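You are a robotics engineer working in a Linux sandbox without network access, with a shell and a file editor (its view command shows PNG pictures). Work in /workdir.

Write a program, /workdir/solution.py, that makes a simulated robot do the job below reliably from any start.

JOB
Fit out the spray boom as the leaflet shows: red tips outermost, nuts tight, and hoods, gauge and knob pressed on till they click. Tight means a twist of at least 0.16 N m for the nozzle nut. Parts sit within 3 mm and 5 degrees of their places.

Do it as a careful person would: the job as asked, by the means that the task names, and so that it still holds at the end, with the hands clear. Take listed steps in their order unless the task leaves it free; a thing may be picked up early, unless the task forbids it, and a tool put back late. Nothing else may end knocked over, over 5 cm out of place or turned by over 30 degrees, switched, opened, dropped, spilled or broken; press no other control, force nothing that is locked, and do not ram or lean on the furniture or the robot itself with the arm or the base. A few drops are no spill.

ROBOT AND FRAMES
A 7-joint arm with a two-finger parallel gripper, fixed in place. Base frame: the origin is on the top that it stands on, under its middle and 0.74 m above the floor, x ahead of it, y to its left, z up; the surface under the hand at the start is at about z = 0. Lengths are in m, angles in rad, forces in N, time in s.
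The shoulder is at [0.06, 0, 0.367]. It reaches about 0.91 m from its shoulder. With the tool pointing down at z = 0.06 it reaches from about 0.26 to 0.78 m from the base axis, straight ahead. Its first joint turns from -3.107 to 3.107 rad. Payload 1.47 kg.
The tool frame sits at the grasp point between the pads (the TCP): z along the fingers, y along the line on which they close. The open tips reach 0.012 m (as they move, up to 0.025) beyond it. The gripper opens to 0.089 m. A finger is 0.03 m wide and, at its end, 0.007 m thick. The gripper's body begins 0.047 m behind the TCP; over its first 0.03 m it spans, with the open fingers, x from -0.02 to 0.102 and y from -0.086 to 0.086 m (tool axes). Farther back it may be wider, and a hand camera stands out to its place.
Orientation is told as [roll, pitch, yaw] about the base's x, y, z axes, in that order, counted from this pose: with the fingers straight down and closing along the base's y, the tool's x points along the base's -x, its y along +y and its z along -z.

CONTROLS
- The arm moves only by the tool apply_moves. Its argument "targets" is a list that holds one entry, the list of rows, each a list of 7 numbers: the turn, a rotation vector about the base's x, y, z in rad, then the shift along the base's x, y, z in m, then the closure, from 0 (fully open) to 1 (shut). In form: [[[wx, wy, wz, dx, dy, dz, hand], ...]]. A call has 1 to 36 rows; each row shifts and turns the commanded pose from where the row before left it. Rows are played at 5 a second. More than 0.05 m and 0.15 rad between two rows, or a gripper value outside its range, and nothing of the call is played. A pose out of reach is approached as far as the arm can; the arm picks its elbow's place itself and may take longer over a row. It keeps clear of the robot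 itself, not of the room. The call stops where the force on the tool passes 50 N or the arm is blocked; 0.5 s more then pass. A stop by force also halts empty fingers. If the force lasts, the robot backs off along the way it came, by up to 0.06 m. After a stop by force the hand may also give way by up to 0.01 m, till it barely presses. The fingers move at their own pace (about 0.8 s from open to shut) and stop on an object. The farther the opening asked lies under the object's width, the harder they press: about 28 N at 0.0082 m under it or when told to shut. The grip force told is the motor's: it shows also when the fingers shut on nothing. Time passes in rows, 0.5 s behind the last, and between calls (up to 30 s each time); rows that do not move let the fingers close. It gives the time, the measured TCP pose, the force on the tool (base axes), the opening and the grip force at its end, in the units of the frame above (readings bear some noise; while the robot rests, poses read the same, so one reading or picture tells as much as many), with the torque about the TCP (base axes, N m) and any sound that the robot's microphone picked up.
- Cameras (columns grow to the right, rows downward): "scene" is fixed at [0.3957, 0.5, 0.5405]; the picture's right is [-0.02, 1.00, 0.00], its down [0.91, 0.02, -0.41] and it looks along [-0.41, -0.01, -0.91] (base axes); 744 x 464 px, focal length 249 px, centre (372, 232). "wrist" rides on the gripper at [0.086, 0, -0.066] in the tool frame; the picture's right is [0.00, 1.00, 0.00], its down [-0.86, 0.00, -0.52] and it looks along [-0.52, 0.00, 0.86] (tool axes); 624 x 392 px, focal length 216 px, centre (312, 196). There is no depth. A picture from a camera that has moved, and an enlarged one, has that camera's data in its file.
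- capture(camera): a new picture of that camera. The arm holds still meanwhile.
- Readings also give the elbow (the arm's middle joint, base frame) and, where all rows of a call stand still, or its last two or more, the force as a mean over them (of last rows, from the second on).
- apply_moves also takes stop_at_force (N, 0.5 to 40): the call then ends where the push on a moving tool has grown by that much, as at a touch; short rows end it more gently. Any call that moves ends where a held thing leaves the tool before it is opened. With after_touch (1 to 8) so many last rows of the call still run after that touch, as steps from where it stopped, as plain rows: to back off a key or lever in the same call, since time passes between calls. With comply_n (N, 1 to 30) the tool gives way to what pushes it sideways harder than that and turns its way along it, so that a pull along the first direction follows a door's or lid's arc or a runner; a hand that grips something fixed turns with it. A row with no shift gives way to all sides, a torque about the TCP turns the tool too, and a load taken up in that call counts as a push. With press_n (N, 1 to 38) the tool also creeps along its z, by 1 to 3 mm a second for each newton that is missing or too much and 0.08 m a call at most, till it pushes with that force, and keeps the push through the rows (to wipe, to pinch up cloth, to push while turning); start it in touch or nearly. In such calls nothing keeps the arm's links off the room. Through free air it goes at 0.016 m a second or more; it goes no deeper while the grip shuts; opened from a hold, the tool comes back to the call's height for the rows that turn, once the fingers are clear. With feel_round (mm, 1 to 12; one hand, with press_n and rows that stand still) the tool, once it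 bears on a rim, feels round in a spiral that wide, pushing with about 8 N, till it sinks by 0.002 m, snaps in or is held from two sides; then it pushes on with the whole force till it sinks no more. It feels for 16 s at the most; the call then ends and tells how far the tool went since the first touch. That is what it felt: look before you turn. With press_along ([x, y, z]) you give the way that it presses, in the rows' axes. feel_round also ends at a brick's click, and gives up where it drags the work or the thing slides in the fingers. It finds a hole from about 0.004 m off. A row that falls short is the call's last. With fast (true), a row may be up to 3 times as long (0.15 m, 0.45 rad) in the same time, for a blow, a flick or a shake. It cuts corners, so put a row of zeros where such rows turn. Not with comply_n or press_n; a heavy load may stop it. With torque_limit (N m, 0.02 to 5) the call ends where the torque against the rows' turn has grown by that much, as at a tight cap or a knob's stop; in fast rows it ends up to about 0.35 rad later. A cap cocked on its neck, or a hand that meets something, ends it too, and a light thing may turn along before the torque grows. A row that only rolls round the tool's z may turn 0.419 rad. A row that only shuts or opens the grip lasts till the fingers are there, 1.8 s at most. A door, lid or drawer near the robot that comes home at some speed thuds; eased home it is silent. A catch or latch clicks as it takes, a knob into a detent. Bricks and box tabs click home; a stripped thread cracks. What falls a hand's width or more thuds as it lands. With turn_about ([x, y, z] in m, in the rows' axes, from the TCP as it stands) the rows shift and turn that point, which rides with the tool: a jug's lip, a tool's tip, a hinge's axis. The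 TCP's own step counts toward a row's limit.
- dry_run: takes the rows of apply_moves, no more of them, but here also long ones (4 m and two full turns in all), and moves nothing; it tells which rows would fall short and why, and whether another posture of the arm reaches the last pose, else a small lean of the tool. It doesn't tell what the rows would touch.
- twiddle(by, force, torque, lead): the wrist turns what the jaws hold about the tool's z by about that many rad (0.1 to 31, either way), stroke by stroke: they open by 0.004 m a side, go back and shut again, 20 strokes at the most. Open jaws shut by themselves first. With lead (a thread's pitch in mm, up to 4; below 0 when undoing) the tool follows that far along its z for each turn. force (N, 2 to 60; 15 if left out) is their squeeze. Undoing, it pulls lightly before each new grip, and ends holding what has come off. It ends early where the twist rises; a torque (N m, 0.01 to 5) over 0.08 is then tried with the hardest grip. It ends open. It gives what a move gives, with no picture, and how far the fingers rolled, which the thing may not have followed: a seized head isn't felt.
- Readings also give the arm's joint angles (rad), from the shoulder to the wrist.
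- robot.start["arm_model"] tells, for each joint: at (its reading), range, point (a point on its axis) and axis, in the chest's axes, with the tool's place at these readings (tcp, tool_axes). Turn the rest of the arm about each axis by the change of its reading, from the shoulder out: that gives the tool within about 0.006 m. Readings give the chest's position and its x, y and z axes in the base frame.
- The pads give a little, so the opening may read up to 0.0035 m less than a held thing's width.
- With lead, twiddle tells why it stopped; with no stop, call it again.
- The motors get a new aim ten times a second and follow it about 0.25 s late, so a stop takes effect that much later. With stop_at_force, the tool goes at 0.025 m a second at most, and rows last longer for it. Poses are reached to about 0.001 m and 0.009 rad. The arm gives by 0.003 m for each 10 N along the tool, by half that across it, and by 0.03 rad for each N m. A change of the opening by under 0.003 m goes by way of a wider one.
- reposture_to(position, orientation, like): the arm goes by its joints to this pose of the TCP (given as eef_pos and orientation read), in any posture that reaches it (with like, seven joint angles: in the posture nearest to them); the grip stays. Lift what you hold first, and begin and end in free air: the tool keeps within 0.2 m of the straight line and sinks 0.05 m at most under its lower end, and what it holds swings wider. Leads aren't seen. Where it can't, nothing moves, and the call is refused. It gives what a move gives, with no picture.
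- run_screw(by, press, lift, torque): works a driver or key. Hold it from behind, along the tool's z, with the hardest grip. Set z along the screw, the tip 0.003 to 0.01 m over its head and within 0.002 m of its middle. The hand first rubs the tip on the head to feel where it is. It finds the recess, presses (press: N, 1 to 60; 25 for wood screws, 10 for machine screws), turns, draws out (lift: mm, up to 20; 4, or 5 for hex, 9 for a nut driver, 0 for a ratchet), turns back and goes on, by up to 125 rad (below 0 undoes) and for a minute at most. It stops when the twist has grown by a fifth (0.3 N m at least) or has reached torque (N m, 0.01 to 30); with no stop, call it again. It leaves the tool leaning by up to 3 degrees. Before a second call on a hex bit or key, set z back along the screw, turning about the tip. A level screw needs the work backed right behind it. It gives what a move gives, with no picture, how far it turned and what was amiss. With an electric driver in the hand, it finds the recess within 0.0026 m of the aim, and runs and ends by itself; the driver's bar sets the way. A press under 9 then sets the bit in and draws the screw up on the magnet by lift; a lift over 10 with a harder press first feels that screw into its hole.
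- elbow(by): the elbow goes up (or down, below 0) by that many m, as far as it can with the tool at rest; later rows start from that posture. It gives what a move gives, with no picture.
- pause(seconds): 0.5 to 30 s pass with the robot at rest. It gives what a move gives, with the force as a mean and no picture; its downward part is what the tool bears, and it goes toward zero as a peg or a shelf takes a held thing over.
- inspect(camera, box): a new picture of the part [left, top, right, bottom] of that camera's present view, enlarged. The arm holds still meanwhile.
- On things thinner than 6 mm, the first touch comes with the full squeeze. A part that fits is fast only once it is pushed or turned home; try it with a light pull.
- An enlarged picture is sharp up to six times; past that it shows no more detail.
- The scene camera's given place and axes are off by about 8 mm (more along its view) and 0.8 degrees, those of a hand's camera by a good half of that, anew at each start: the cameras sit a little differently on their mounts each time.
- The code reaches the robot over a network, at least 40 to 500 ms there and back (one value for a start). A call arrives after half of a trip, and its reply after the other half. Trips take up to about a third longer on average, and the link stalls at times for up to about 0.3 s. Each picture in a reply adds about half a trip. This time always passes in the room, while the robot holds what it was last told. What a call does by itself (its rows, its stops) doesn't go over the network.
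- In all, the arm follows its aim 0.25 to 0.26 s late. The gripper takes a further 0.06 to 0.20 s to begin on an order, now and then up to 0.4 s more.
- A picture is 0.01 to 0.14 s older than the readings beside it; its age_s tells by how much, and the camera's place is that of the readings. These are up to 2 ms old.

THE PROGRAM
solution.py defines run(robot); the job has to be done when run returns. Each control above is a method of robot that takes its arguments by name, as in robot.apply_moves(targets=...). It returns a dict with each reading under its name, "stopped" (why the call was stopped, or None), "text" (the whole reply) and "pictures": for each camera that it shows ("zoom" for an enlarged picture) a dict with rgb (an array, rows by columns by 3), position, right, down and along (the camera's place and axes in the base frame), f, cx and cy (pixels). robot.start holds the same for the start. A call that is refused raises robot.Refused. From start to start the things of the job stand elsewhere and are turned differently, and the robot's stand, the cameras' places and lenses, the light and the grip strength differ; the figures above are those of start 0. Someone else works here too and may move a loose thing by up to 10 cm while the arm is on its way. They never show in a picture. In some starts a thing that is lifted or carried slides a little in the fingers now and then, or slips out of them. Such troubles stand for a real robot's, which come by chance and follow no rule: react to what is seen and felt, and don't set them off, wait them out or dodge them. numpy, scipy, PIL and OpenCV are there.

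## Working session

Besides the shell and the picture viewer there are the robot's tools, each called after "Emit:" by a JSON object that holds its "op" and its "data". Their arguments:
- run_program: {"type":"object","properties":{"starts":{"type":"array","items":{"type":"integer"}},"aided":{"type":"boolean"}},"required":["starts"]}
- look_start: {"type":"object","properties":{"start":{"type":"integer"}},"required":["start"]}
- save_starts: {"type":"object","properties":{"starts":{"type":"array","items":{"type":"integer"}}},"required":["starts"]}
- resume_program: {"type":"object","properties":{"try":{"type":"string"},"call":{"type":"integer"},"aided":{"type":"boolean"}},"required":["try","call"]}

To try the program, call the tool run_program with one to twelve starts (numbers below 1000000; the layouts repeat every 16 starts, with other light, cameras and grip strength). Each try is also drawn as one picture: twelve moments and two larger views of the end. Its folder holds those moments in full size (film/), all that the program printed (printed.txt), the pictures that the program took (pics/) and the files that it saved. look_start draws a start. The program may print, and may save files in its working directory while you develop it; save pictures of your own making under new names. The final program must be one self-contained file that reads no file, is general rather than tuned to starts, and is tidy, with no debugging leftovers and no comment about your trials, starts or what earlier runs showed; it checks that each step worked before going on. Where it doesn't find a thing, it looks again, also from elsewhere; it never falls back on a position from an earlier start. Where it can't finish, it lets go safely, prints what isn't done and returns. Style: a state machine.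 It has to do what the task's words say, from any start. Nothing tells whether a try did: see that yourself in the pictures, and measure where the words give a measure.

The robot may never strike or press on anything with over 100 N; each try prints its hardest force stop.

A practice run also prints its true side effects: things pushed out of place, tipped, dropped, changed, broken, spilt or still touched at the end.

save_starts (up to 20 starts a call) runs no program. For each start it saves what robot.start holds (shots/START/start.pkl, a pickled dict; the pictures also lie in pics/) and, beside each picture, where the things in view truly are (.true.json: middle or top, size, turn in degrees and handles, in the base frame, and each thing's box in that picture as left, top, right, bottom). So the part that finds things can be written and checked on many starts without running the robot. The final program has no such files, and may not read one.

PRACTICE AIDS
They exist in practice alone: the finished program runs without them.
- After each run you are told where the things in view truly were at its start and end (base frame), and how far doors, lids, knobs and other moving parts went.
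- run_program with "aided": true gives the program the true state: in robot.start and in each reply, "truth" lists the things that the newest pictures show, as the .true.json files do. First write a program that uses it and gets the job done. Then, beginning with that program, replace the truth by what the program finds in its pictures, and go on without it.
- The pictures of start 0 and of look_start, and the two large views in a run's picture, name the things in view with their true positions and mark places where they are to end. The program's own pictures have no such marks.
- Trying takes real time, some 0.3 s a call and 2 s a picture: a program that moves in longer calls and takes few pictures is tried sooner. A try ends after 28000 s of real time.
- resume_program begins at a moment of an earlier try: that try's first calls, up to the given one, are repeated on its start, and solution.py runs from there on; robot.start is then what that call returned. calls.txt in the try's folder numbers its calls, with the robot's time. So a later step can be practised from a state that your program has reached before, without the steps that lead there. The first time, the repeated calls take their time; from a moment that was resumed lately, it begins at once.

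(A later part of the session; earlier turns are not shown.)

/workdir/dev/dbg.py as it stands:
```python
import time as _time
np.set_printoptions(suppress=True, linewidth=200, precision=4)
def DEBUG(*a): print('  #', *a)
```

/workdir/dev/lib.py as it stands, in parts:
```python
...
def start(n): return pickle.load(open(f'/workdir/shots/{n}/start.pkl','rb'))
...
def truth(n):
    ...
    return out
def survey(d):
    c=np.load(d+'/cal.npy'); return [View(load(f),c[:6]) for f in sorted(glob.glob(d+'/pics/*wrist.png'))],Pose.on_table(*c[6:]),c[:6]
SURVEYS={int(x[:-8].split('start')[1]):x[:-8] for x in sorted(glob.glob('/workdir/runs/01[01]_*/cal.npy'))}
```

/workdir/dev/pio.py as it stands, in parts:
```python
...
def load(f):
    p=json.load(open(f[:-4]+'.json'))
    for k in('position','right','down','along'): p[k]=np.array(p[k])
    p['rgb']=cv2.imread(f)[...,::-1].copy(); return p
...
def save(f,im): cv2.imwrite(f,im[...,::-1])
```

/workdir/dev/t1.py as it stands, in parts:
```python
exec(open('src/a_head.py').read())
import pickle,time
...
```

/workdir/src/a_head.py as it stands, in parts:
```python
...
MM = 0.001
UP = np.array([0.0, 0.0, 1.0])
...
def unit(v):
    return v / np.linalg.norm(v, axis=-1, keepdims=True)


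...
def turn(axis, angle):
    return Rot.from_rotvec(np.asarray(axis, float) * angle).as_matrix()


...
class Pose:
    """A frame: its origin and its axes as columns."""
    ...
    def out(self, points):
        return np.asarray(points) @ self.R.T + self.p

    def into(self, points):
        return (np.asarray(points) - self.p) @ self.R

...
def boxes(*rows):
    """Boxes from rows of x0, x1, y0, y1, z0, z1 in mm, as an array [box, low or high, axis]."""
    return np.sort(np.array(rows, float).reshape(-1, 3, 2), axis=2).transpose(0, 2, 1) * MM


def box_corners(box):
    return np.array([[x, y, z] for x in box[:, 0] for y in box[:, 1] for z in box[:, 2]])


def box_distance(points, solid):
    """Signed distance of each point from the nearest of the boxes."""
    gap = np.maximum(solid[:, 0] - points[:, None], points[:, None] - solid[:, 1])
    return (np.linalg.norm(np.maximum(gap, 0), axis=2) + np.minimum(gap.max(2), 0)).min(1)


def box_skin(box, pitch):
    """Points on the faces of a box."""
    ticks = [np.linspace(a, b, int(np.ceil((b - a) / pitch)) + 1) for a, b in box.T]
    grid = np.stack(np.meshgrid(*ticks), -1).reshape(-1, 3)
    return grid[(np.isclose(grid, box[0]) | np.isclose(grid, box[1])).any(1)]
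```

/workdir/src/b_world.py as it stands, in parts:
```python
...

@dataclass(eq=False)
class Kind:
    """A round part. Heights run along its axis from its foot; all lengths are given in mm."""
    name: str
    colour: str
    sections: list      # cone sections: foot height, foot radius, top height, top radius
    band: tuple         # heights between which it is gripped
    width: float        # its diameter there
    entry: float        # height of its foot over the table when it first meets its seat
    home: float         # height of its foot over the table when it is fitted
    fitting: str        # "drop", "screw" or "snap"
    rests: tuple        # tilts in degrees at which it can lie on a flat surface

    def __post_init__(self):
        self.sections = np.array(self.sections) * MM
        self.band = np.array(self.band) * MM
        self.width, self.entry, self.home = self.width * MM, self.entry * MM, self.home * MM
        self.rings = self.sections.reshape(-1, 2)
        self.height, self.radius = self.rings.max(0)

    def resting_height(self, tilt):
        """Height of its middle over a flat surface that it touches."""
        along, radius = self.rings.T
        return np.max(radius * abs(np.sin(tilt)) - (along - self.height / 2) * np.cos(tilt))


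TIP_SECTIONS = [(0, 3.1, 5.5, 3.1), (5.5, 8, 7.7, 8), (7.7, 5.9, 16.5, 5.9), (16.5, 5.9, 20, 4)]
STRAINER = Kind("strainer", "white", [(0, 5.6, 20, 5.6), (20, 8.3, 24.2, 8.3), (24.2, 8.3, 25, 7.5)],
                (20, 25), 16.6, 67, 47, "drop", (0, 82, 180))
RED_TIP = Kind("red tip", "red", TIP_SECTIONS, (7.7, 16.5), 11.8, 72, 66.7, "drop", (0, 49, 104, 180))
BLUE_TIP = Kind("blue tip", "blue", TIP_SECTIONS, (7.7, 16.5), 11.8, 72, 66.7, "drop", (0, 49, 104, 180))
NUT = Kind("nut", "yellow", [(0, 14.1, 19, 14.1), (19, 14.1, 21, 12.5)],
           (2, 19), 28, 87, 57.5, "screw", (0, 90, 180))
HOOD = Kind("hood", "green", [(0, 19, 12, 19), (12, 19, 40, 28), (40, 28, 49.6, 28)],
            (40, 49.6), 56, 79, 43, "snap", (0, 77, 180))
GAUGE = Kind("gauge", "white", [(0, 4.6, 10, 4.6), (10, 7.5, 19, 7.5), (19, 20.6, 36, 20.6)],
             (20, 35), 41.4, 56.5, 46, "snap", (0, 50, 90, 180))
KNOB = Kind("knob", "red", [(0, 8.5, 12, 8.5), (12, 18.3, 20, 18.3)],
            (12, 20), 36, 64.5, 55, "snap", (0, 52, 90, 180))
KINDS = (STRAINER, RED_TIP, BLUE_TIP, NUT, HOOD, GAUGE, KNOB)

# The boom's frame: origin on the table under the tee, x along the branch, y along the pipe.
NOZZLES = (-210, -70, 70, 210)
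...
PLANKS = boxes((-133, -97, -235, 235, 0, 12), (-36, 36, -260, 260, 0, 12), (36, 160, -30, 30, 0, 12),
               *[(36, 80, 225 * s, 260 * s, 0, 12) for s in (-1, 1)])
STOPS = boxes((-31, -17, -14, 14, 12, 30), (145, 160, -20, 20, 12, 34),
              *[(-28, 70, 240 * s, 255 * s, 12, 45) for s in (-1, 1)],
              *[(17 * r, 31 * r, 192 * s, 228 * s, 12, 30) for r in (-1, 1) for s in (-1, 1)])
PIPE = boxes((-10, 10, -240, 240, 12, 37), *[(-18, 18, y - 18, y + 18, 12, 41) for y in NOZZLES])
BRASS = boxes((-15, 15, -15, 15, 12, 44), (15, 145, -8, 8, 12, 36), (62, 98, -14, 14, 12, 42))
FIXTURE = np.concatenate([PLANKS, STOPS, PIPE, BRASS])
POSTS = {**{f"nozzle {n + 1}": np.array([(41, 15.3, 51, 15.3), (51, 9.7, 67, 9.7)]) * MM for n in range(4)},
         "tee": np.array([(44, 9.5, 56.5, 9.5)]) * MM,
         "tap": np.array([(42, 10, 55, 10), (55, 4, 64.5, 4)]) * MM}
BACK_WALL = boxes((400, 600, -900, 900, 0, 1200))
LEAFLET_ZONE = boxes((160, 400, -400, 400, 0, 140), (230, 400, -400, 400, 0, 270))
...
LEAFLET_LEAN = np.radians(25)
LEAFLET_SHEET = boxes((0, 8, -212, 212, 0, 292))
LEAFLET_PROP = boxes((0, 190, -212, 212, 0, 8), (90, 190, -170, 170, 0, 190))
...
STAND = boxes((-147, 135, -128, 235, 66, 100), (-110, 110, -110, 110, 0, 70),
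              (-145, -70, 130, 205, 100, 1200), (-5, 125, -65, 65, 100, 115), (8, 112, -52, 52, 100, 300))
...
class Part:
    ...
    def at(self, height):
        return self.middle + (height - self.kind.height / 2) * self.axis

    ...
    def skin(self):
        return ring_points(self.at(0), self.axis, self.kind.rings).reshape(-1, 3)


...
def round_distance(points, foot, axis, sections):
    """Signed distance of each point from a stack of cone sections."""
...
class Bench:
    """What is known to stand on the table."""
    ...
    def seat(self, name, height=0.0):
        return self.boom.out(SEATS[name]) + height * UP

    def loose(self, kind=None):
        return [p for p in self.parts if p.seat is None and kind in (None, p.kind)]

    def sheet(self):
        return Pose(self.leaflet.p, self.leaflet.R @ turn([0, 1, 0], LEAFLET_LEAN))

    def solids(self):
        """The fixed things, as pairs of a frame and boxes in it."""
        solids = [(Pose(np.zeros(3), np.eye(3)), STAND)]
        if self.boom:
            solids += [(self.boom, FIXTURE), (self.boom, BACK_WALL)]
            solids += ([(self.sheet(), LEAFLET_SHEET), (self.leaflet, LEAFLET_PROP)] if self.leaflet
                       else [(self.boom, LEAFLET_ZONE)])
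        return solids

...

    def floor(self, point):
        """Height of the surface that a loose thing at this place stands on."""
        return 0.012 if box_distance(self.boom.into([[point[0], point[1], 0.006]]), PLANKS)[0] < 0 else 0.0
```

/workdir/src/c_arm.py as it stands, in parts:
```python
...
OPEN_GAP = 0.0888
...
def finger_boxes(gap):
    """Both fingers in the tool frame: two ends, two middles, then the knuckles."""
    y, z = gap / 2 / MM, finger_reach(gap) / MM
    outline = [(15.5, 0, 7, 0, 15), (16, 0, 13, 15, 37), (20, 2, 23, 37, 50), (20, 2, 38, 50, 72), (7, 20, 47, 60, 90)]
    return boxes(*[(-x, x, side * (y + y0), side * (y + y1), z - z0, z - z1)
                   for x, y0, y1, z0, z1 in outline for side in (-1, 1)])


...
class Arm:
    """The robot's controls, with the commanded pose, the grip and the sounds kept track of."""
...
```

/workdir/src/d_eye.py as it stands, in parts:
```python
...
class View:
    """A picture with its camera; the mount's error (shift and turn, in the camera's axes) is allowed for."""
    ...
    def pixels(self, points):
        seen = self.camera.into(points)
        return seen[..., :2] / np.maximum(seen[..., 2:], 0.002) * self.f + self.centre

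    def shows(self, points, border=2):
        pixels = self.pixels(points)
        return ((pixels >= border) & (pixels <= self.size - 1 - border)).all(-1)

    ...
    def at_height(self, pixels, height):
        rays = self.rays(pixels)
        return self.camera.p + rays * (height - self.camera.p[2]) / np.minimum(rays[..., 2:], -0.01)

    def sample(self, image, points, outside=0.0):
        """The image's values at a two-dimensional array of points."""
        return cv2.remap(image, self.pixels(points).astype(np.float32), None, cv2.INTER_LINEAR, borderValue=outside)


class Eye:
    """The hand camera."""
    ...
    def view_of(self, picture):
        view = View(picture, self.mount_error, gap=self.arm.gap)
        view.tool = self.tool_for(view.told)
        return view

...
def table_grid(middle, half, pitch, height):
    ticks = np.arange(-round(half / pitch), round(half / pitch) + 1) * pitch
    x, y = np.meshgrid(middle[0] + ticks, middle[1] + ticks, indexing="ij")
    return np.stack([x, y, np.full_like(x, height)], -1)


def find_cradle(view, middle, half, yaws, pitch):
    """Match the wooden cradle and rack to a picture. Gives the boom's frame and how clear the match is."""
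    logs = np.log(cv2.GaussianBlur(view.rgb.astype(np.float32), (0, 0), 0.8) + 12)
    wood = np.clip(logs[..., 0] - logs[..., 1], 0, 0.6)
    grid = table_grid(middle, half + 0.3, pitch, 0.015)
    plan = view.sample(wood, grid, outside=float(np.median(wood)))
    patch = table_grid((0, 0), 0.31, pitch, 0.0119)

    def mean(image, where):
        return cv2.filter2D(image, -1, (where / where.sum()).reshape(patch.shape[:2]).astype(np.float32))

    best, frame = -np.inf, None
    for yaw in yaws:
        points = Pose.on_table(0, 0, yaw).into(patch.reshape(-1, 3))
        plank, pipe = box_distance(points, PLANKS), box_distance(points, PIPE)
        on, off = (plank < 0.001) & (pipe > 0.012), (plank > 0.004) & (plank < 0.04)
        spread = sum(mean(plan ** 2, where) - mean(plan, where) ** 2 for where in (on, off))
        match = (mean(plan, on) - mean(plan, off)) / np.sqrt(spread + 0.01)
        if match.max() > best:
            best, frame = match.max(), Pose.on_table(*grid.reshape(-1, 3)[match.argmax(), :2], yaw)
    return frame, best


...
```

View /workdir/v/a.png

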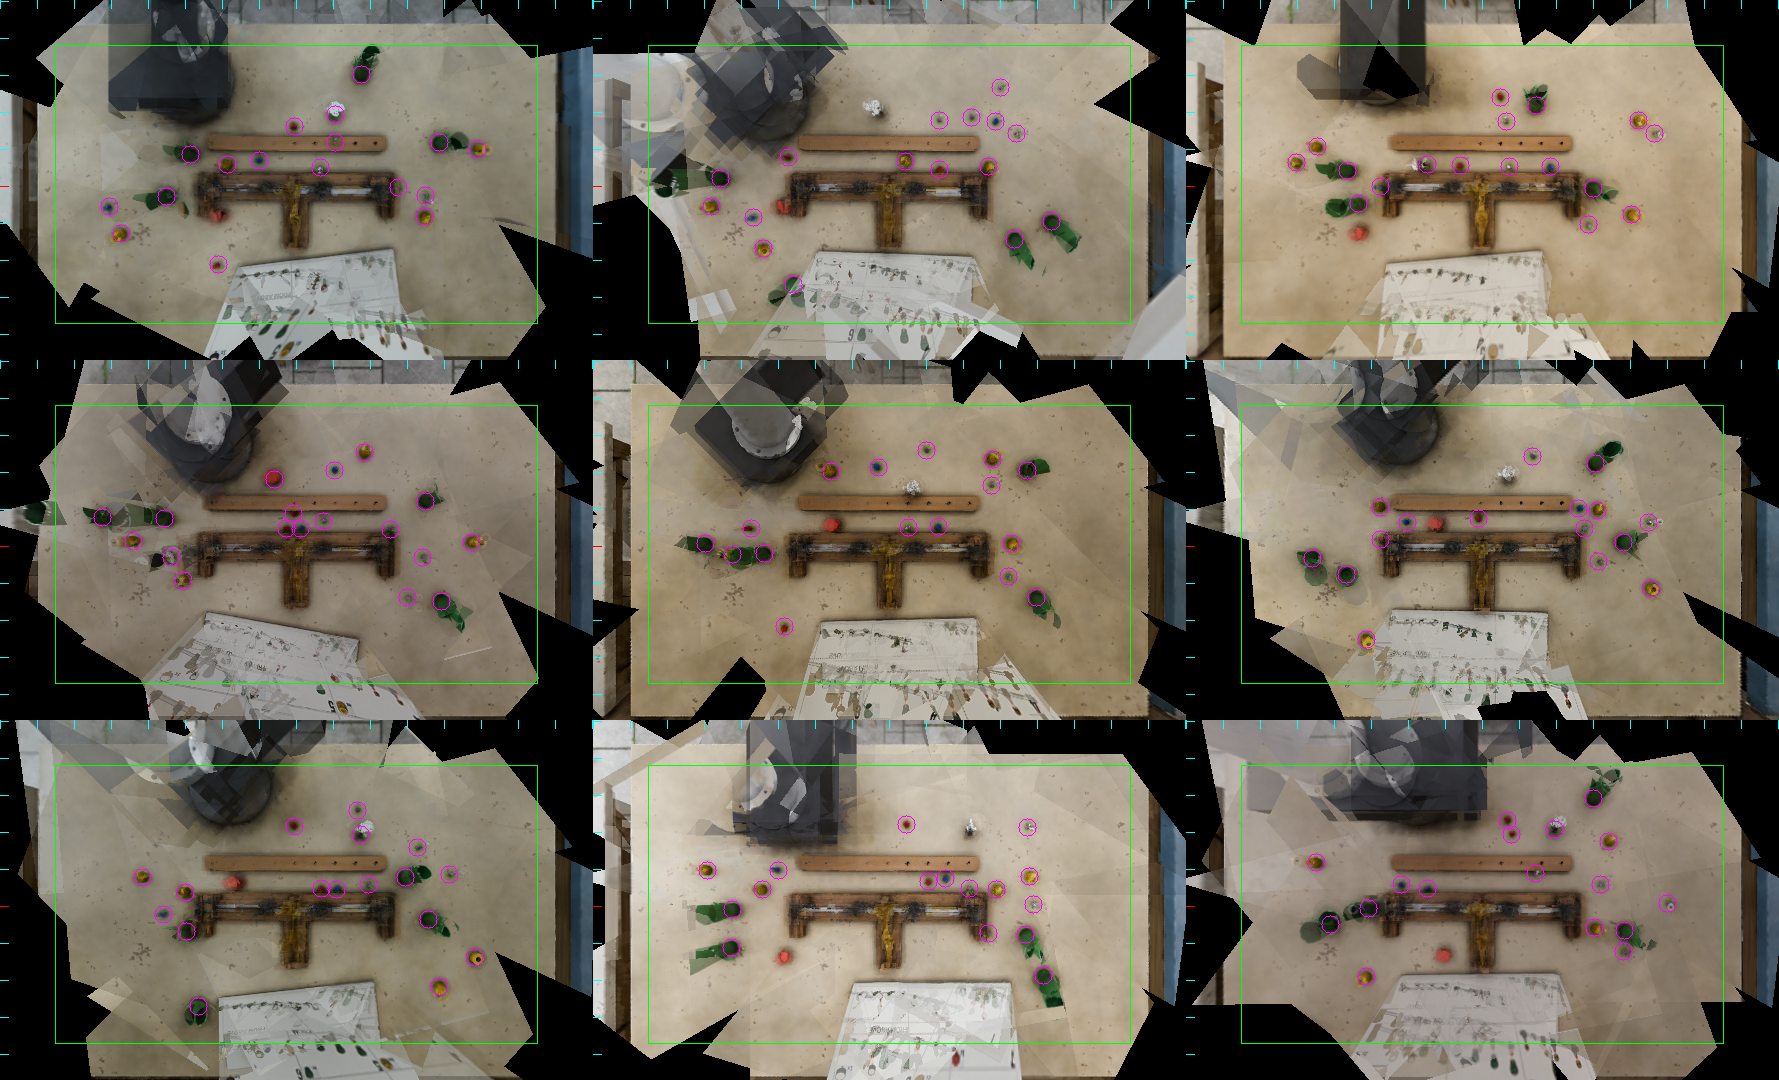

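```bash
cd /workdir && python - <<'EOF'
s=open('src/b_world.py').read()
a=s.index('@dataclass(eq=False)\nclass Kind'); b=s.index("# The boom's frame")
s=s[:a]+'''@dataclass(eq=False)
class Kind:
    """A round part. Heights run along its axis from its foot; all lengths are given in mm."""
    name: str
    colour: str
    count: int
    sections: list      # cone sections: foot height, foot radius, top height, top radius
    rims: list          # circles that show as edges: height, radius
    band: tuple         # heights between which it is gripped
    width: float        # its diameter there
    depths: tuple       # heights down to which the fingers may reach, the best first
    entry: float        # height of its foot over the table when it first meets its seat
    home: float         # height of its foot over the table when it is fitted
    fitting: str        # "push", "screw" or "snap"
    rests: tuple        # tilts in degrees at which it may be found
    roughness: float = 0.3

    def __post_init__(self):
        for name in ("sections", "rims", "band", "width", "depths", "entry", "home", "roughness"):
            setattr(self, name, np.array(getattr(self, name)) * MM)
        self.rings = self.sections.reshape(-1, 2)
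        self.height, self.radius = self.rings.max(0)
        self.span = np.hypot(self.height / 2, self.radius)

    def resting_height(self, tilt):
        """Height of its middle over a flat surface that it touches."""
        along, radius = self.rings.T
        return np.max(radius * abs(np.sin(tilt)) - (along - self.height / 2) * np.cos(tilt))


TIP = dict(count=2, sections=[(0, 3.1, 5.5, 3.1), (5.5, 8, 7.7, 8), (7.7, 5.9, 16.5, 5.9), (16.5, 5.9, 20, 4)],
           rims=[(0, 3.1), (5.5, 8), (7.7, 8), (16.5, 5.9), (20, 4), (20, 1.6)],
           band=(7.7, 16.5), width=11.8, depths=(9.3, 11), entry=72, home=66.7, fitting="push",
           rests=(0, 25, 49, 76, 104, 150, 180))
STRAINER = Kind("strainer", "white", 4, sections=[(0, 5.6, 20, 5.6), (20, 8.3, 24.2, 8.3), (24.2, 8.3, 25, 7.5)],
                rims=[(0, 5.6), (20, 8.3), (24.2, 8.3), (25, 3.7)],
                band=(20, 25), width=16.6, depths=(17.5, 19.5), entry=67, home=47, fitting="push",
                rests=(0, 20, 40, 60, 82, 110, 180))
RED_TIP = Kind("red tip", "red", **TIP)
BLUE_TIP = Kind("blue tip", "blue", **TIP)
NUT = Kind("nut", "yellow", 4, sections=[(0, 14.1, 19, 14.1), (19, 14.1, 21, 12.5)],
           rims=[(0, 10.4), (0, 14.1), (19, 14.1), (21, 6.6)],
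           band=(2, 19), width=28, depths=(6, 12), entry=87, home=57.5, fitting="screw",
           rests=(0, 28, 60, 90, 120, 152, 180), roughness=0.45)
HOOD = Kind("hood", "green", 4, sections=[(0, 19, 12, 19), (12, 19, 40, 28), (40, 28, 49.6, 28)],
            rims=[(0, 15.5), (0, 19), (49.6, 28), (49.6, 26.4)],
            band=(40, 49.6), width=56, depths=(34, 40), entry=79, home=43, fitting="snap",
            rests=(0, 18, 40, 60, 77, 100, 165, 180), roughness=0.45)
GAUGE = Kind("gauge", "white", 1, sections=[(0, 4.6, 10, 4.6), (10, 7.5, 19, 7.5), (19, 20.6, 36, 20.6)],
             rims=[(0, 4.6), (19, 20.6), (36, 20.6)],
             band=(20, 35), width=41.4, depths=(20, 26), entry=56.5, home=46, fitting="snap",
             rests=(0, 25, 50, 70, 90, 115, 160, 180), roughness=0.45)
KNOB = Kind("knob", "red", 1, sections=[(0, 8.5, 12, 8.5), (12, 18.3, 20, 18.3)],
            rims=[(0, 4.6), (0, 8.5), (12, 18.3), (20, 18.3), (20.3, 4)],
            band=(12, 20), width=36, depths=(10, 13.5), entry=64.5, home=55, fitting="snap",
            rests=(0, 25, 52, 90, 155, 180), roughness=0.8)
KINDS = (STRAINER, RED_TIP, BLUE_TIP, NUT, HOOD, GAUGE, KNOB)

'''+s[b:]
s=s.replace("FIXTURE = np.concatenate([PLANKS, STOPS, PIPE, BRASS])","WOOD, METAL = np.concatenate([PLANKS, STOPS]), np.concatenate([PIPE, BRASS])")
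s=s.replace("BACK_WALL = boxes((400, 600, -900, 900, 0, 1200))","TABLE = boxes((-435, 440, -690, 690, -100, 100))\nBACK_WALL = boxes((450, 600, -900, 900, 0, 1200))")
a=s.index('    def solids(self)'); b=s.index('    def floor(')
s=s[:a]+'''    def blocks(self, wood=True):
        """The angular things, as pairs of a frame and boxes in it."""
        blocks = [(Pose(np.zeros(3), np.eye(3)), STAND)]
        if self.boom:
            blocks.append((self.boom, np.concatenate([METAL, BACK_WALL] + [WOOD] * wood)))
            blocks += ([(self.sheet(), LEAFLET_SHEET), (self.leaflet, LEAFLET_PROP)] if self.leaflet
                       else [(self.boom, LEAFLET_ZONE)])
        return blocks

    def rounds(self, without):
        """The round things, each as its middle, then its foot, axis and sections."""
        posts = [(self.seat(name, 0.055), self.seat(name), UP, POSTS[name]) for name in POSTS if self.boom]
        return posts + [(p.middle, p.at(0), p.axis, p.kind.sections) for p in self.parts if p not in without]

    def distance(self, points, without=(), horizon=0.06):
        """Distance of each point from the nearest thing on the table, up to the horizon."""
        nearest = np.full(len(points), horizon)
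        for frame, solid in self.blocks():
            inside = frame.into(points)
            near = solid[((solid[:, 0] < inside.max(0) + horizon) & (solid[:, 1] > inside.min(0) - horizon)).all(1)]
            if len(near):
                nearest = np.minimum(nearest, box_distance(inside, near))
        low, high = points.min(0) - horizon - 0.04, points.max(0) + horizon + 0.04
        for middle, *shape in self.rounds(without):
            if (middle > low).all() and (middle < high).all():
                nearest = np.minimum(nearest, round_distance(points, *shape))
        return nearest

    def hides(self, eye, points, without=(), margin=0.0, wood=True):
        """For each point, whether something stands between it and the eye."""
        hidden = np.zeros(len(points), bool)
        for frame, solid in self.blocks(wood):
            hidden |= boxes_hide(frame.into(eye), frame.into(points), solid, margin)
        rays, lengths = unit(points - eye), np.linalg.norm(points - eye, axis=1)
        for middle, *shape in self.rounds(without):
            near = np.flatnonzero(~hidden & (np.linalg.norm(np.cross(rays, middle - eye), axis=1) < 0.042))
            for further in np.arange(-0.03, 0.031, 0.005) if len(near) else ():
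                reach = np.minimum(rays[near] @ (middle - eye) + further, lengths[near])
                hidden[near] |= round_distance(eye + rays[near] * reach[:, None], *shape) < margin
        return hidden

    def on_table(self, points):
        return box_distance(self.boom.into(points), TABLE) < 0

'''+s[b:]
open('src/b_world.py','w').write(s)
s=open('src/a_head.py').read()
s=s.replace('''def box_skin(''','''def boxes_hide(eye, points, solid, margin):
    """For each point, whether its line to the eye passes through one of the boxes."""
    slowness = 1 / (points - eye + 1e-12)
    hidden = np.zeros(len(points), bool)
    for low, high in solid:
        first, second = (low - margin - eye) * slowness, (high + margin - eye) * slowness
        hidden |= np.minimum(first, second).max(1).clip(min=0) < np.maximum(first, second).min(1).clip(max=1)
    return hidden


def box_skin(''')
open('src/a_head.py','w').write(s)
s=open('src/d_eye.py').read()
s=s.replace('''    def sample(self''','''    def behind_fingers(self, points, margin):
        return boxes_hide(self.tool.into(self.camera.p), self.tool.into(points), finger_boxes(self.gap), margin)

    def logs(self, blur):
        return np.log(cv2.GaussianBlur(self.rgb.astype(np.float32), (0, 0), blur) + 10)

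    def sample(self''').replace("    logs = np.log(cv2.GaussianBlur(view.rgb.astype(np.float32), (0, 0), 0.8) + 12)\n","    logs = view.logs(0.8)\n")
open('src/d_eye.py','w').write(s)
s=open('dev/lib.py').read()
s=s.replace("def survey(d):\n    c=np.load(d+'/cal.npy'); return [View(load(f),c[:6]) for","""class Fake:
    def __init__(s,n): s.start=start(n)
_e=Eye(Fake(0),Arm(Fake(0)))
def view(f,me,gap=OPEN_GAP):
    _e.mount_error=me; v=_e.view_of(load(f)); v.gap=gap; return v
def survey(d):
    c=np.load(d+'/cal.npy'); return [view(f,c[:6]) for""")
open('dev/lib.py','w').write(s)
EOF
cat > src/e_find.py <<'EOF'


# ---------------------------------------------------------------- finding things by their colour

def table_colour(views, bench):
    """The table's colour, as logarithms; it serves as the white balance."""
    cells = bench.boom.out(table_grid((-0.1, 0.2), 0.3, 0.015, 0))
    return np.median(np.concatenate([view.sample(view.logs(2), cells)[view.shows(cells)] for view in views]), 0)


def colour_mask(view, colour, table):
    """Which pixels have one of the parts' colours."""
    logs = view.logs(0.7) - table.astype(np.float32)
    redder, yellower = logs[..., 0] - logs[..., 1], logs[..., 1] - logs[..., 2]
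    if colour == "white":
        blue = view.rgb[..., 2]
        around = cv2.medianBlur(np.maximum(blue, int(0.85 * np.percentile(blue, 60))), 91)
        return (logs[..., 2] + table[2] - np.log(around + 10.0) > 0.17) & (redder + yellower < -0.1)
    return {"red": redder - 0.5 * np.maximum(yellower, 0) > 0.33,
            "blue": (redder + yellower < -0.65) & (yellower < -0.3),
            "green": (0.5 * yellower - redder > 0.2) & (redder < -0.1) & (yellower > -0.08),
            "yellow": yellower - 2 * abs(redder - 0.07) > 0.25}[colour]


def find_leaflet(views, bench):
    """The leaflet's frame, from the white sheet's lower edge and the lower part of its sides."""
    along, up = np.linspace(-0.2, 0.2, 21), np.linspace(0.01, 0.13, 10)
    edge = np.array([(0, y, 0) for y in along] + [(0, side * 0.21, z) for z in up for side in (-1, 1)])
    inward = np.array([(0, 0, 1)] * len(along) + [(0, -side, 0) for _ in up for side in (-1, 1)])
    lean = turn([0, 1, 0], LEAFLET_LEAN)
    whites = [view.logs(1) @ np.float32([-1, 0, 2]) for view in views]
    best = np.array([0.2, 0.0, 0.0])
    for steps, counts, width in (([0.007, 0.012, 0.04], [12, 22, 8], 0.012), ([0.002, 0.003, 0.01], [5, 5, 5], 0.004)):
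        ticks = [middle + step * np.arange(-count, count + 1) for middle, step, count in zip(best, steps, counts)]
        guesses = np.stack(np.meshgrid(*ticks), -1).reshape(-1, 3)
        axes = Rot.from_rotvec(guesses[:, 2:] * UP).as_matrix() @ lean
        inside, outside = (bench.boom.out((edge + side * inward) @ axes.transpose(0, 2, 1) + guesses[:, None] * [1, 1, 0])
                           for side in (width, -width))
        steps_seen, seen = 0, 0.5
        for view, white in zip(views, whites):
            shown = view.shows(inside) & view.shows(outside)
            steps_seen += shown * np.clip((view.sample(white, inside) - view.sample(white, outside)) / 0.2, -1, 1)
            seen += shown
        scores = (steps_seen / seen).mean(1)
        best = guesses[scores.argmax()]
    DEBUG("leaflet", best, scores.max())
    return Pose(bench.boom.out([*best[:2], 0]), bench.boom.R @ turn(UP, best[2])) if scores.max() > 0.3 else None


def silhouette(view, part):
    """The pixels that a part covers."""
    mask = np.zeros(view.rgb.shape[:2], np.uint8)
    for section in view.pixels(part.skin()).clip(-2000, 2000).reshape(len(part.kind.sections), -1, 2):
        cv2.fillConvexPoly(mask, cv2.convexHull((16 * section).astype(np.int32)), 1, shift=4)
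    return mask > 0


def find_parts(view, bench, table):
    """The loose parts that a picture shows from above, roughly placed."""
    found = []
    for colour in dict.fromkeys(kind.colour for kind in KINDS):
        kinds = [kind for kind in KINDS if kind.colour == colour]
        mask = colour_mask(view, colour, table)
        points = view.at_height(np.argwhere(mask)[:, ::-1], 0.015)
        mask[mask] = bench.on_table(points) & ~(view.behind_fingers(points, 2 * MM)
                                                | bench.hides(view.camera.p, points, bench.loose(), 5 * MM, wood=False))
        mask = cv2.morphologyEx(mask.astype(np.uint8), cv2.MORPH_CLOSE, np.ones((3, 3)))
        for contour in cv2.findContours(mask, cv2.RETR_EXTERNAL, cv2.CHAIN_APPROX_SIMPLE)[0]:
            if cv2.contourArea(contour) > 6:
                blob = cv2.drawContours(np.zeros_like(mask), [contour], 0, 1, cv2.FILLED)
                found += parts_in_blob(view, np.argwhere(blob)[:, ::-1], kinds)
    return found


def parts_in_blob(view, pixels, kinds):
    """Tell from a patch of colour how many parts it is, and whether the small or the large kind."""
    ray = view.at_height(pixels.mean(0), 0.02) - view.camera.p
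    area = len(pixels) * (ray @ view.camera.R[:, 2]) ** 3 / np.linalg.norm(ray) / view.f ** 2
    kind = kinds[-1] if area > 480 * MM ** 2 else kinds[0]
    height = kind.height * (0.95 if kind.colour == "white" else 0.55)

    def part_at(pixels):
        return Part(kind, view.at_height(pixels.mean(0), height) + (kind.height / 2 - height) * UP)

    share = len(pixels) / max(silhouette(view, part_at(pixels)).sum(), 1)
    if unit(ray)[2] > -0.62 or not view.shows(pixels, 1).all() or not (0.1 if kind is STRAINER else 0.25) < share < 3.5:
        return []
    longest = np.linalg.eigh(np.cov(pixels.T))[1][:, 1]
    return [part_at(piece) for piece in np.array_split(pixels[np.argsort(pixels @ longest)], max(1, int(share + 0.35)))]
EOF
cat > dev/t7.py <<'EOF'
from lib import *
tiles=[]
for n,d in list(SURVEYS.items()):
    vs,boom,me=survey(d); B=Bench(); B.boom=boom; t0=time.time()
    B.leaflet=find_leaflet([vs[1],vs[8],vs[9]],B); tc=table_colour(vs[1:6],B); P=truth(n); t1=time.time()
    hits={p:[] for p in P}; miss=[]; extra=[]
    for i,v in enumerate(vs):
        F=find_parts(v,B,tc)
        for p in P:
            m=[f for f in F if f.kind is p.kind and np.linalg.norm((f.middle-p.middle)[:2])<.02]
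            if m: hits[p].append(np.linalg.norm((m[0].middle-p.middle)[:2])); F.remove(m[0])
            else:
                sk=p.skin(); B.parts=P
                if unit(v.camera.p-p.middle)[2]>.75 and v.shows(sk).all() and (v.behind_fingers(sk,.003)|B.hides(v.camera.p,sk,[p])).mean()<.2: miss.append((i,p.kind.name,boom.into(p.middle)[:2].round(2).tolist()))
                B.parts=[]
        for f in F:
            for e in extra:
                if e[0]==f.kind.name and np.linalg.norm(e[1]-boom.into(f.middle)[:2])<.02: e[2].append(i); break
            else: extra.append((f.kind.name,boom.into(f.middle)[:2].round(2),[i]))
    print(n,'t',round(t1-t0,1),round((time.time()-t1)/len(vs),2),'never',[p.kind.name for p in P if not hits[p]],'err',np.percentile(sum(hits.values(),[]),[50,90,100]).round(4))
    print('   miss',miss); print('   extra',[(a,b.tolist(),c if len(c)<3 else len(c)) for a,b,c in extra])
    v=vs[9]; im=v.rgb.copy()
    for fr,bx in ((B.sheet(),LEAFLET_SHEET),(B.leaflet,LEAFLET_PROP)):
        for b in bx: cv2.polylines(im,[cv2.convexHull(v.pixels(fr.out(box_corners(b))).clip(-5000,5000).astype('i4'))],True,(255,0,255))
    tiles.append(cv2.resize(im,None,fx=.7,fy=.7,interpolation=cv2.INTER_AREA))
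tiles.append(tiles[0]*0)
save('v/a.png',np.vstack([np.hstack(tiles[i:i+4]) for i in (0,4,8)]))
EOF
python dev/t7.py
```

```text
  # leaflet [0.189 0.054 0.12 ] 0.7804134298007801Traceback (most recent call last):
  File "/workdir/dev/t7.py", line 8, in <module>
    F=find_parts(v,B,tc)
  File "/workdir/src/e_find.py", line 71, in find_parts
    found += parts_in_blob(view, np.argwhere(blob)[:, ::-1], kinds)
             ~~~~~~~~~~~~~^^^^^^^^^^^^^^^^^^^^^^^^^^^^^^^^^^^^^^^^^
  File "/workdir/src/e_find.py", line 86, in parts_in_blob
    if unit(ray)[2] > -0.62 or not view.shows(pixels, 1).all() or not (0.1 if kind is STRAINER else 0.25) < share < 3.5:
                                   ~~~~~~~~~~^^^^^^^^^^^
  File "/workdir/src/d_eye.py", line 26, in shows
    pixels = self.pixels(points)
  File "/workdir/src/d_eye.py", line 22, in pixels
    seen = self.camera.into(points)
  File "/workdir/src/a_head.py", line 65, in into
    return (np.asarray(points) - self.p) @ self.R
            ~~~~~~~~~~~~~~~~~~~^~~~~~~~
ValueError: operands could not be broadcast together with shapes (58,2) (3,) 
```

View /workdir/v/a.png

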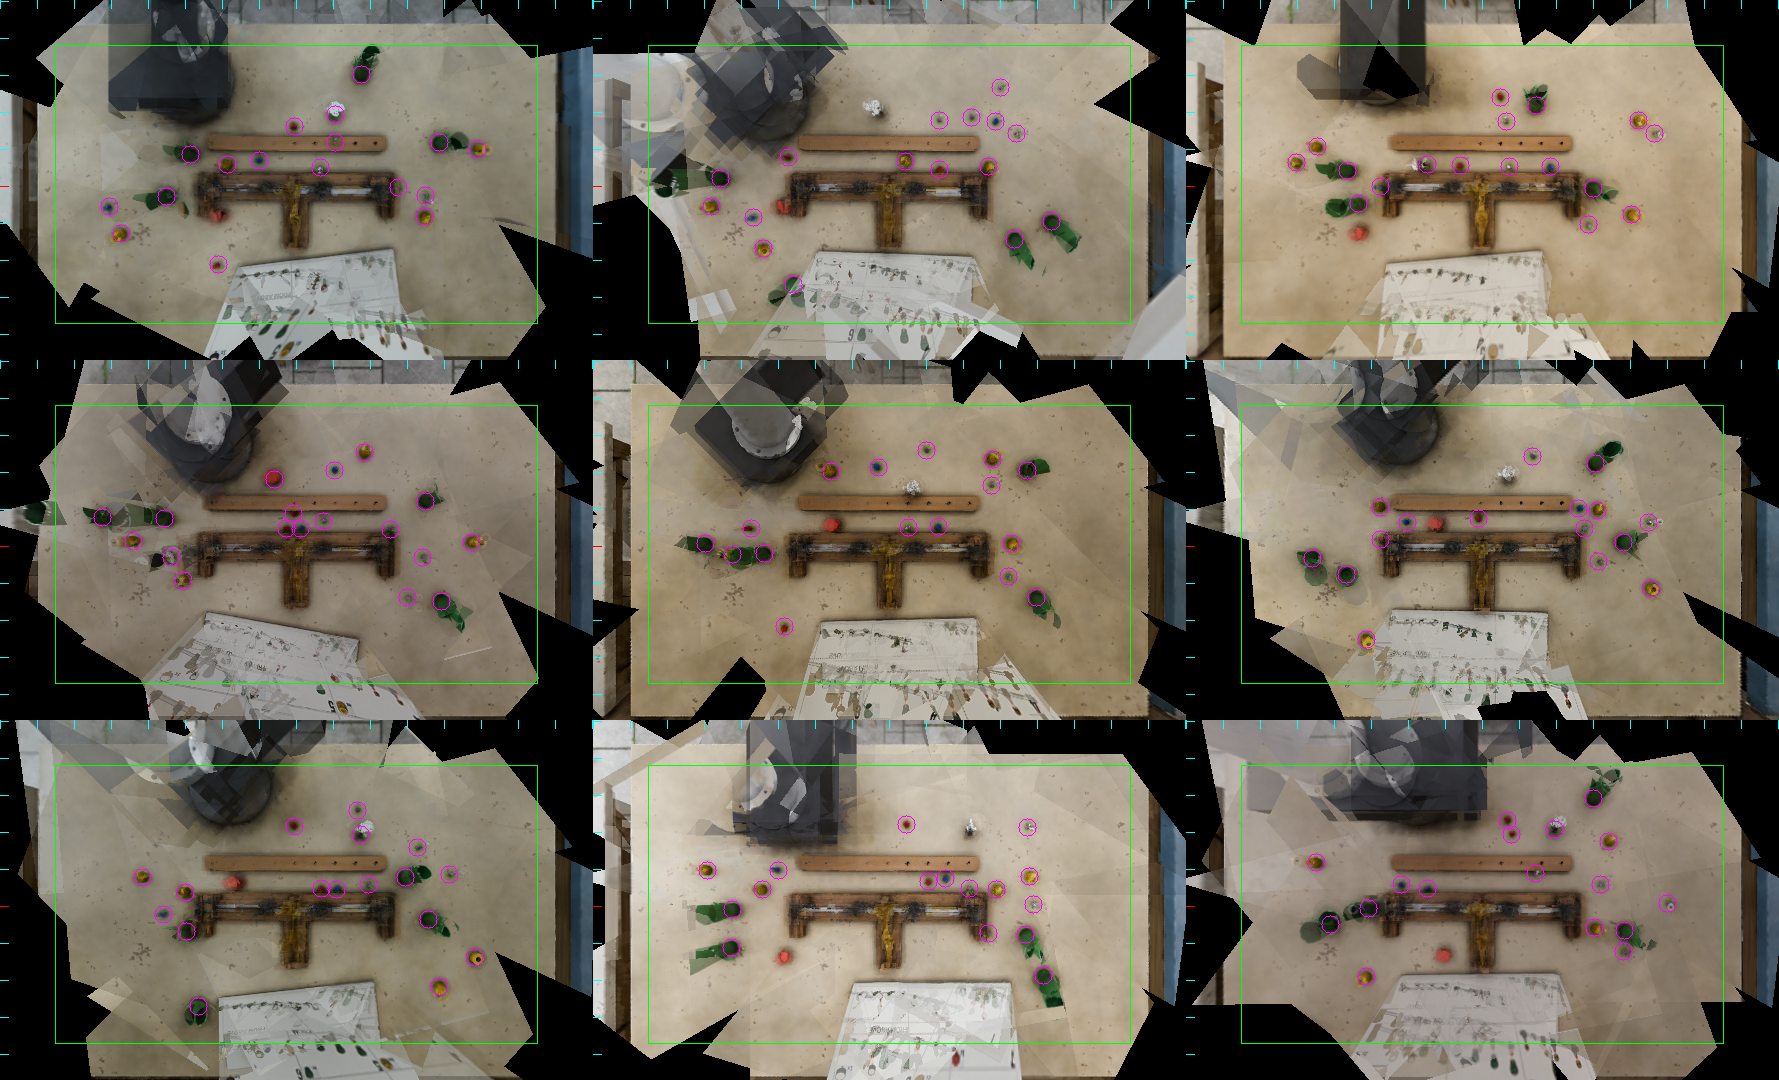

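```bash
cd /workdir && python - <<'EOF'
s=open('src/e_find.py').read()
s=s.replace("    if unit(ray)[2] > -0.62 or not view.shows(pixels, 1).all() or not","    cut_off = pixels.min() == 0 or (pixels == view.size - 1).any()\n    if unit(ray)[2] > -0.62 or cut_off or not")
open('src/e_find.py','w').write(s)
EOF
python dev/t7.py
```

```text
  # leaflet [0.189 0.054 0.12 ] 0.7804134298007801
4 t 0.5 0.09 never [] err [0.0016 0.0079 0.0132]
   miss []
   extra [('strainer', [0.16, 0.22], [0, 6]), ('strainer', [-0.41, 0.11], [1]), ('strainer', [-0.07, -0.1], 6), ('strainer', [0.16, 0.24], [7]), ('strainer', [0.33, 0.28], [8]), ('gauge', [0.25, 0.27], [8]), ('strainer', [0.2, -0.04], [9]), ('knob', [0.07, -0.21], 3), ('strainer', [-0.01, -0.67], [11]), ('strainer', [0.2, -0.09], [11]), ('strainer', [0.02, -0.67], [11]), ('strainer', [0.09, -0.67], [11])]
  # leaflet [ 0.183  0.018 -0.03 ] 0.7423531915529541
9 t 0.5 0.09 never [] err [0.0011 0.0067 0.0139]
   miss []
   extra [('gauge', [-0.2, -0.02], 8), ('gauge', [0.17, -0.1], [1]), ('strainer', [0.18, 0.04], [1]), ('gauge', [0.17, 0.14], [1, 8]), ('knob', [0.05, -0.29], 4), ('strainer', [-0.17, 0.28], [5, 6]), ('strainer', [0.18, 0.21], [7]), ('strainer', [0.18, -0.0], [8]), ('gauge', [0.31, 0.22], [8]), ('strainer', [0.17, -0.17], 3), ('gauge', [0.17, -0.07], [9]), ('red tip', [0.05, -0.29], [9]), ('hood', [0.27, -0.28], [9]), ('gauge', [0.17, 0.1], [10]), ('strainer', [0.17, -0.09], [10]), ('gauge', [0.17, -0.13], [11]), ('gauge', [0.27, -0.2], [11]), ('gauge', [0.32, -0.2], [11]), ('strainer', [0.08, -0.37], [11])]
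  # leaflet [ 0.193 -0.051  0.09 ] 0.6631068724788439
16 t 0.5 0.09 never [] err [0.0016 0.0093 0.0138]
   miss []
   extra [('strainer', [0.2, -0.24], 4), ('strainer', [0.17, 0.13], 6), ('knob', [0.12, -0.33], 5), ('strainer', [-0.05, 0.18], 7), ('strainer', [-0.26, 0.14], [2]), ('gauge', [0.15, 0.11], [5]), ('gauge', [0.29, 0.17], [8]), ('strainer', [0.03, 0.31], [8]), ('strainer', [0.01, 0.33], [8]), ('strainer', [0.19, -0.08], [10]), ('gauge', [0.33, -0.25], [11]), ('strainer', [0.0, -0.28], [11])]
  # leaflet [ 0.215 -0.036 -0.17 ] 0.6909353170937638
17 t 0.5 0.09 never [] err [0.0019 0.0043 0.0103]
   miss []
   extra [('strainer', [0.24, 0.12], [0]), ('gauge', [0.21, -0.02], [0]), ('strainer', [-0.05, 0.01], 4), ('strainer', [-0.2, 0.1], [5, 6]), ('strainer', [0.22, 0.03], [8]), ('strainer', [0.24, 0.15], [8]), ('strainer', [0.04, -0.35], [9]), ('strainer', [0.18, -0.22], 3), ('gauge', [0.21, 0.0], [10]), ('strainer', [0.2, -0.1], [11]), ('strainer', [0.23, -0.26], [11]), ('gauge', [0.31, -0.27], [11])]
  # leaflet [0.2   0.024 0.03 ] 0.8004700903277779
18 t 0.5 0.1 never [] err [0.0016 0.0071 0.0158]
   miss []
   extra [('strainer', [-0.05, 0.13], 10), ('gauge', [0.18, 0.0], [0]), ('gauge', [-0.15, 0.07], 9), ('red tip', [-0.12, 0.05], [0]), ('knob', [-0.06, -0.15], 4), ('red tip', [-0.12, 0.16], [1, 3]), ('strainer', [-0.21, -0.03], 4), ('red tip', [-0.12, 0.21], [2, 8]), ('red tip', [-0.12, 0.1], [2]), ('gauge', [0.31, 0.23], [8]), ('gauge', [0.19, 0.12], [8]), ('gauge', [0.19, -0.05], [9]), ('strainer', [0.19, 0.06], [9]), ('gauge', [0.19, 0.17], [9]), ('strainer', [0.2, -0.17], [10]), ('gauge', [0.32, -0.18], [11]), ('strainer', [0.05, -0.33], [11]), ('strainer', [0.2, -0.12], [11])]
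  # leaflet [ 0.176 -0.033 -0.02 ] 0.7773030802763298
21 t 0.5 0.1 never [] err [0.0015 0.0083 0.0196]
   miss []
   extra [('gauge', [0.16, 0.1], [0, 10]), ('strainer', [0.17, -0.07], 4), ('strainer', [0.16, -0.22], 4), ('strainer', [-0.41, 0.03], [1]), ('gauge', [-0.18, 0.07], 10), ('knob', [-0.06, -0.12], 8), ('strainer', [-0.1, 0.26], 4), ('strainer', [0.16, 0.17], [6]), ('gauge', [0.26, 0.17], [8]), ('gauge', [0.17, 0.14], [8]), ('gauge', [-0.09, -0.31], [9]), ('strainer', [-0.06, 0.06], [10]), ('strainer', [-0.06, -0.2], [11]), ('gauge', [0.29, -0.25], [11])]
  # leaflet [0.224 0.    0.11 ] 0.6952682471856837
22 t 0.5 0.11 never [] err [0.0016 0.0088 0.0126]
   miss []
   extra [('strainer', [0.2, 0.16], [0]), ('strainer', [0.21, 0.05], [0]), ('strainer', [-0.05, 0.11], 9), ('strainer', [0.24, -0.2], 3), ('strainer', [-0.15, 0.08], [0]), ('strainer', [-0.41, 0.21], [1]), ('gauge', [-0.16, 0.09], [1]), ('strainer', [-0.15, -0.24], [1]), ('strainer', [-0.08, -0.23], [1]), ('strainer', [0.02, -0.35], 3), ('knob', [-0.06, -0.16], 5), ('strainer', [-0.15, 0.23], [2]), ('strainer', [-0.06, -0.04], [3]), ('strainer', [-0.15, 0.2], [3, 4]), ('strainer', [-0.15, 0.12], [5]), ('strainer', [-0.16, 0.03], [5]), ('strainer', [0.21, 0.11], [8]), ('gauge', [0.26, 0.22], [8]), ('strainer', [0.2, 0.18], [8]), ('strainer', [-0.13, 0.25], [8, 9]), ('gauge', [-0.06, -0.25], [9]), ('gauge', [-0.14, 0.07], [9]), ('strainer', [-0.11, -0.67], [10]), ('gauge', [0.37, -0.19], [10])]
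  # leaflet [0.203 0.12  0.   ] 0.7528357591086287
24 t 0.5 0.08 never [] err [0.0016 0.0061 0.017 ]
   miss []
   extra [('gauge', [-0.2, 0.22], 7), ('strainer', [0.19, -0.03], [1, 9]), ('strainer', [-0.07, 0.15], 7), ('red tip', [0.12, -0.29], [1]), ('strainer', [0.04, -0.12], [4]), ('strainer', [0.19, 0.24], [7]), ('strainer', [0.19, 0.31], [7, 8]), ('strainer', [0.2, 0.17], [8]), ('knob', [0.14, -0.28], 3), ('strainer', [0.27, -0.1], [10]), ('strainer', [-0.11, -0.67], [11]), ('strainer', [0.03, -0.67], [11]), ('strainer', [-0.1, -0.31], [12])]
  # leaflet [ 0.182 -0.006  0.01 ] 0.8094657552366887
26 t 0.5 0.1 never [] err [0.0023 0.0075 0.0132]
   miss []
   extra [('strainer', [0.17, 0.09], [0]), ('strainer', [0.17, 0.16], [0, 8]), ('strainer', [-0.06, -0.22], 3), ('knob', [0.13, -0.1], 5), ('strainer', [0.17, -0.05], 4), ('gauge', [-0.08, -0.23], [1]), ('strainer', [-0.05, -0.14], [1, 10]), ('gauge', [0.17, 0.14], [1]), ('gauge', [-0.06, -0.07], [3]), ('strainer', [-0.15, 0.09], [5]), ('gauge', [0.15, 0.17], [6]), ('strainer', [0.14, 0.68], [7]), ('strainer', [0.24, 0.2], [8]), ('gauge', [-0.01, -0.39], [9]), ('strainer', [-0.15, 0.12], [9]), ('gauge', [-0.15, 0.03], [10]), ('strainer', [-0.06, 0.04], [10]), ('strainer', [0.17, 0.13], [10]), ('gauge', [0.31, -0.22], [11])]
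  # leaflet [ 0.192  0.012 -0.06 ] 0.7351346290623824
27 t 0.5 0.09 never [] err [0.0018 0.0067 0.0089]
   miss [(4, 'strainer', [-0.06, -0.14])]
   extra [('strainer', [0.19, 0.17], [0]), ('strainer', [-0.18, 0.08], 4), ('strainer', [0.18, -0.02], [1, 9]), ('strainer', [0.19, 0.13], [1]), ('knob', [0.01, -0.36], 4), ('strainer', [0.19, 0.22], [7]), ('gauge', [0.33, 0.21], [8]), ('strainer', [0.13, -0.29], [10]), ('strainer', [-0.13, -0.67], [11])]
  # leaflet [ 0.216 -0.042  0.03 ] 0.7397457302239714
30 t 0.5 0.09 never [] err [0.0018 0.0063 0.0103]
   miss [(0, 'nut', [-0.17, 0.25])]
   extra [('strainer', [0.2, 0.14], [0, 8]), ('strainer', [0.21, -0.01], 3), ('gauge', [-0.06, 0.13], 10), ('strainer', [-0.05, 0.05], 8), ('knob', [-0.15, 0.11], 10), ('gauge', [-0.06, -0.23], [1, 9]), ('strainer', [-0.18, 0.0], [1, 4]), ('gauge', [-0.06, -0.09], [3]), ('strainer', [-0.15, 0.18], [4, 5]), ('gauge', [0.28, 0.17], [8]), ('strainer', [-0.15, 0.05], [9]), ('gauge', [0.35, -0.25], [10])]
```

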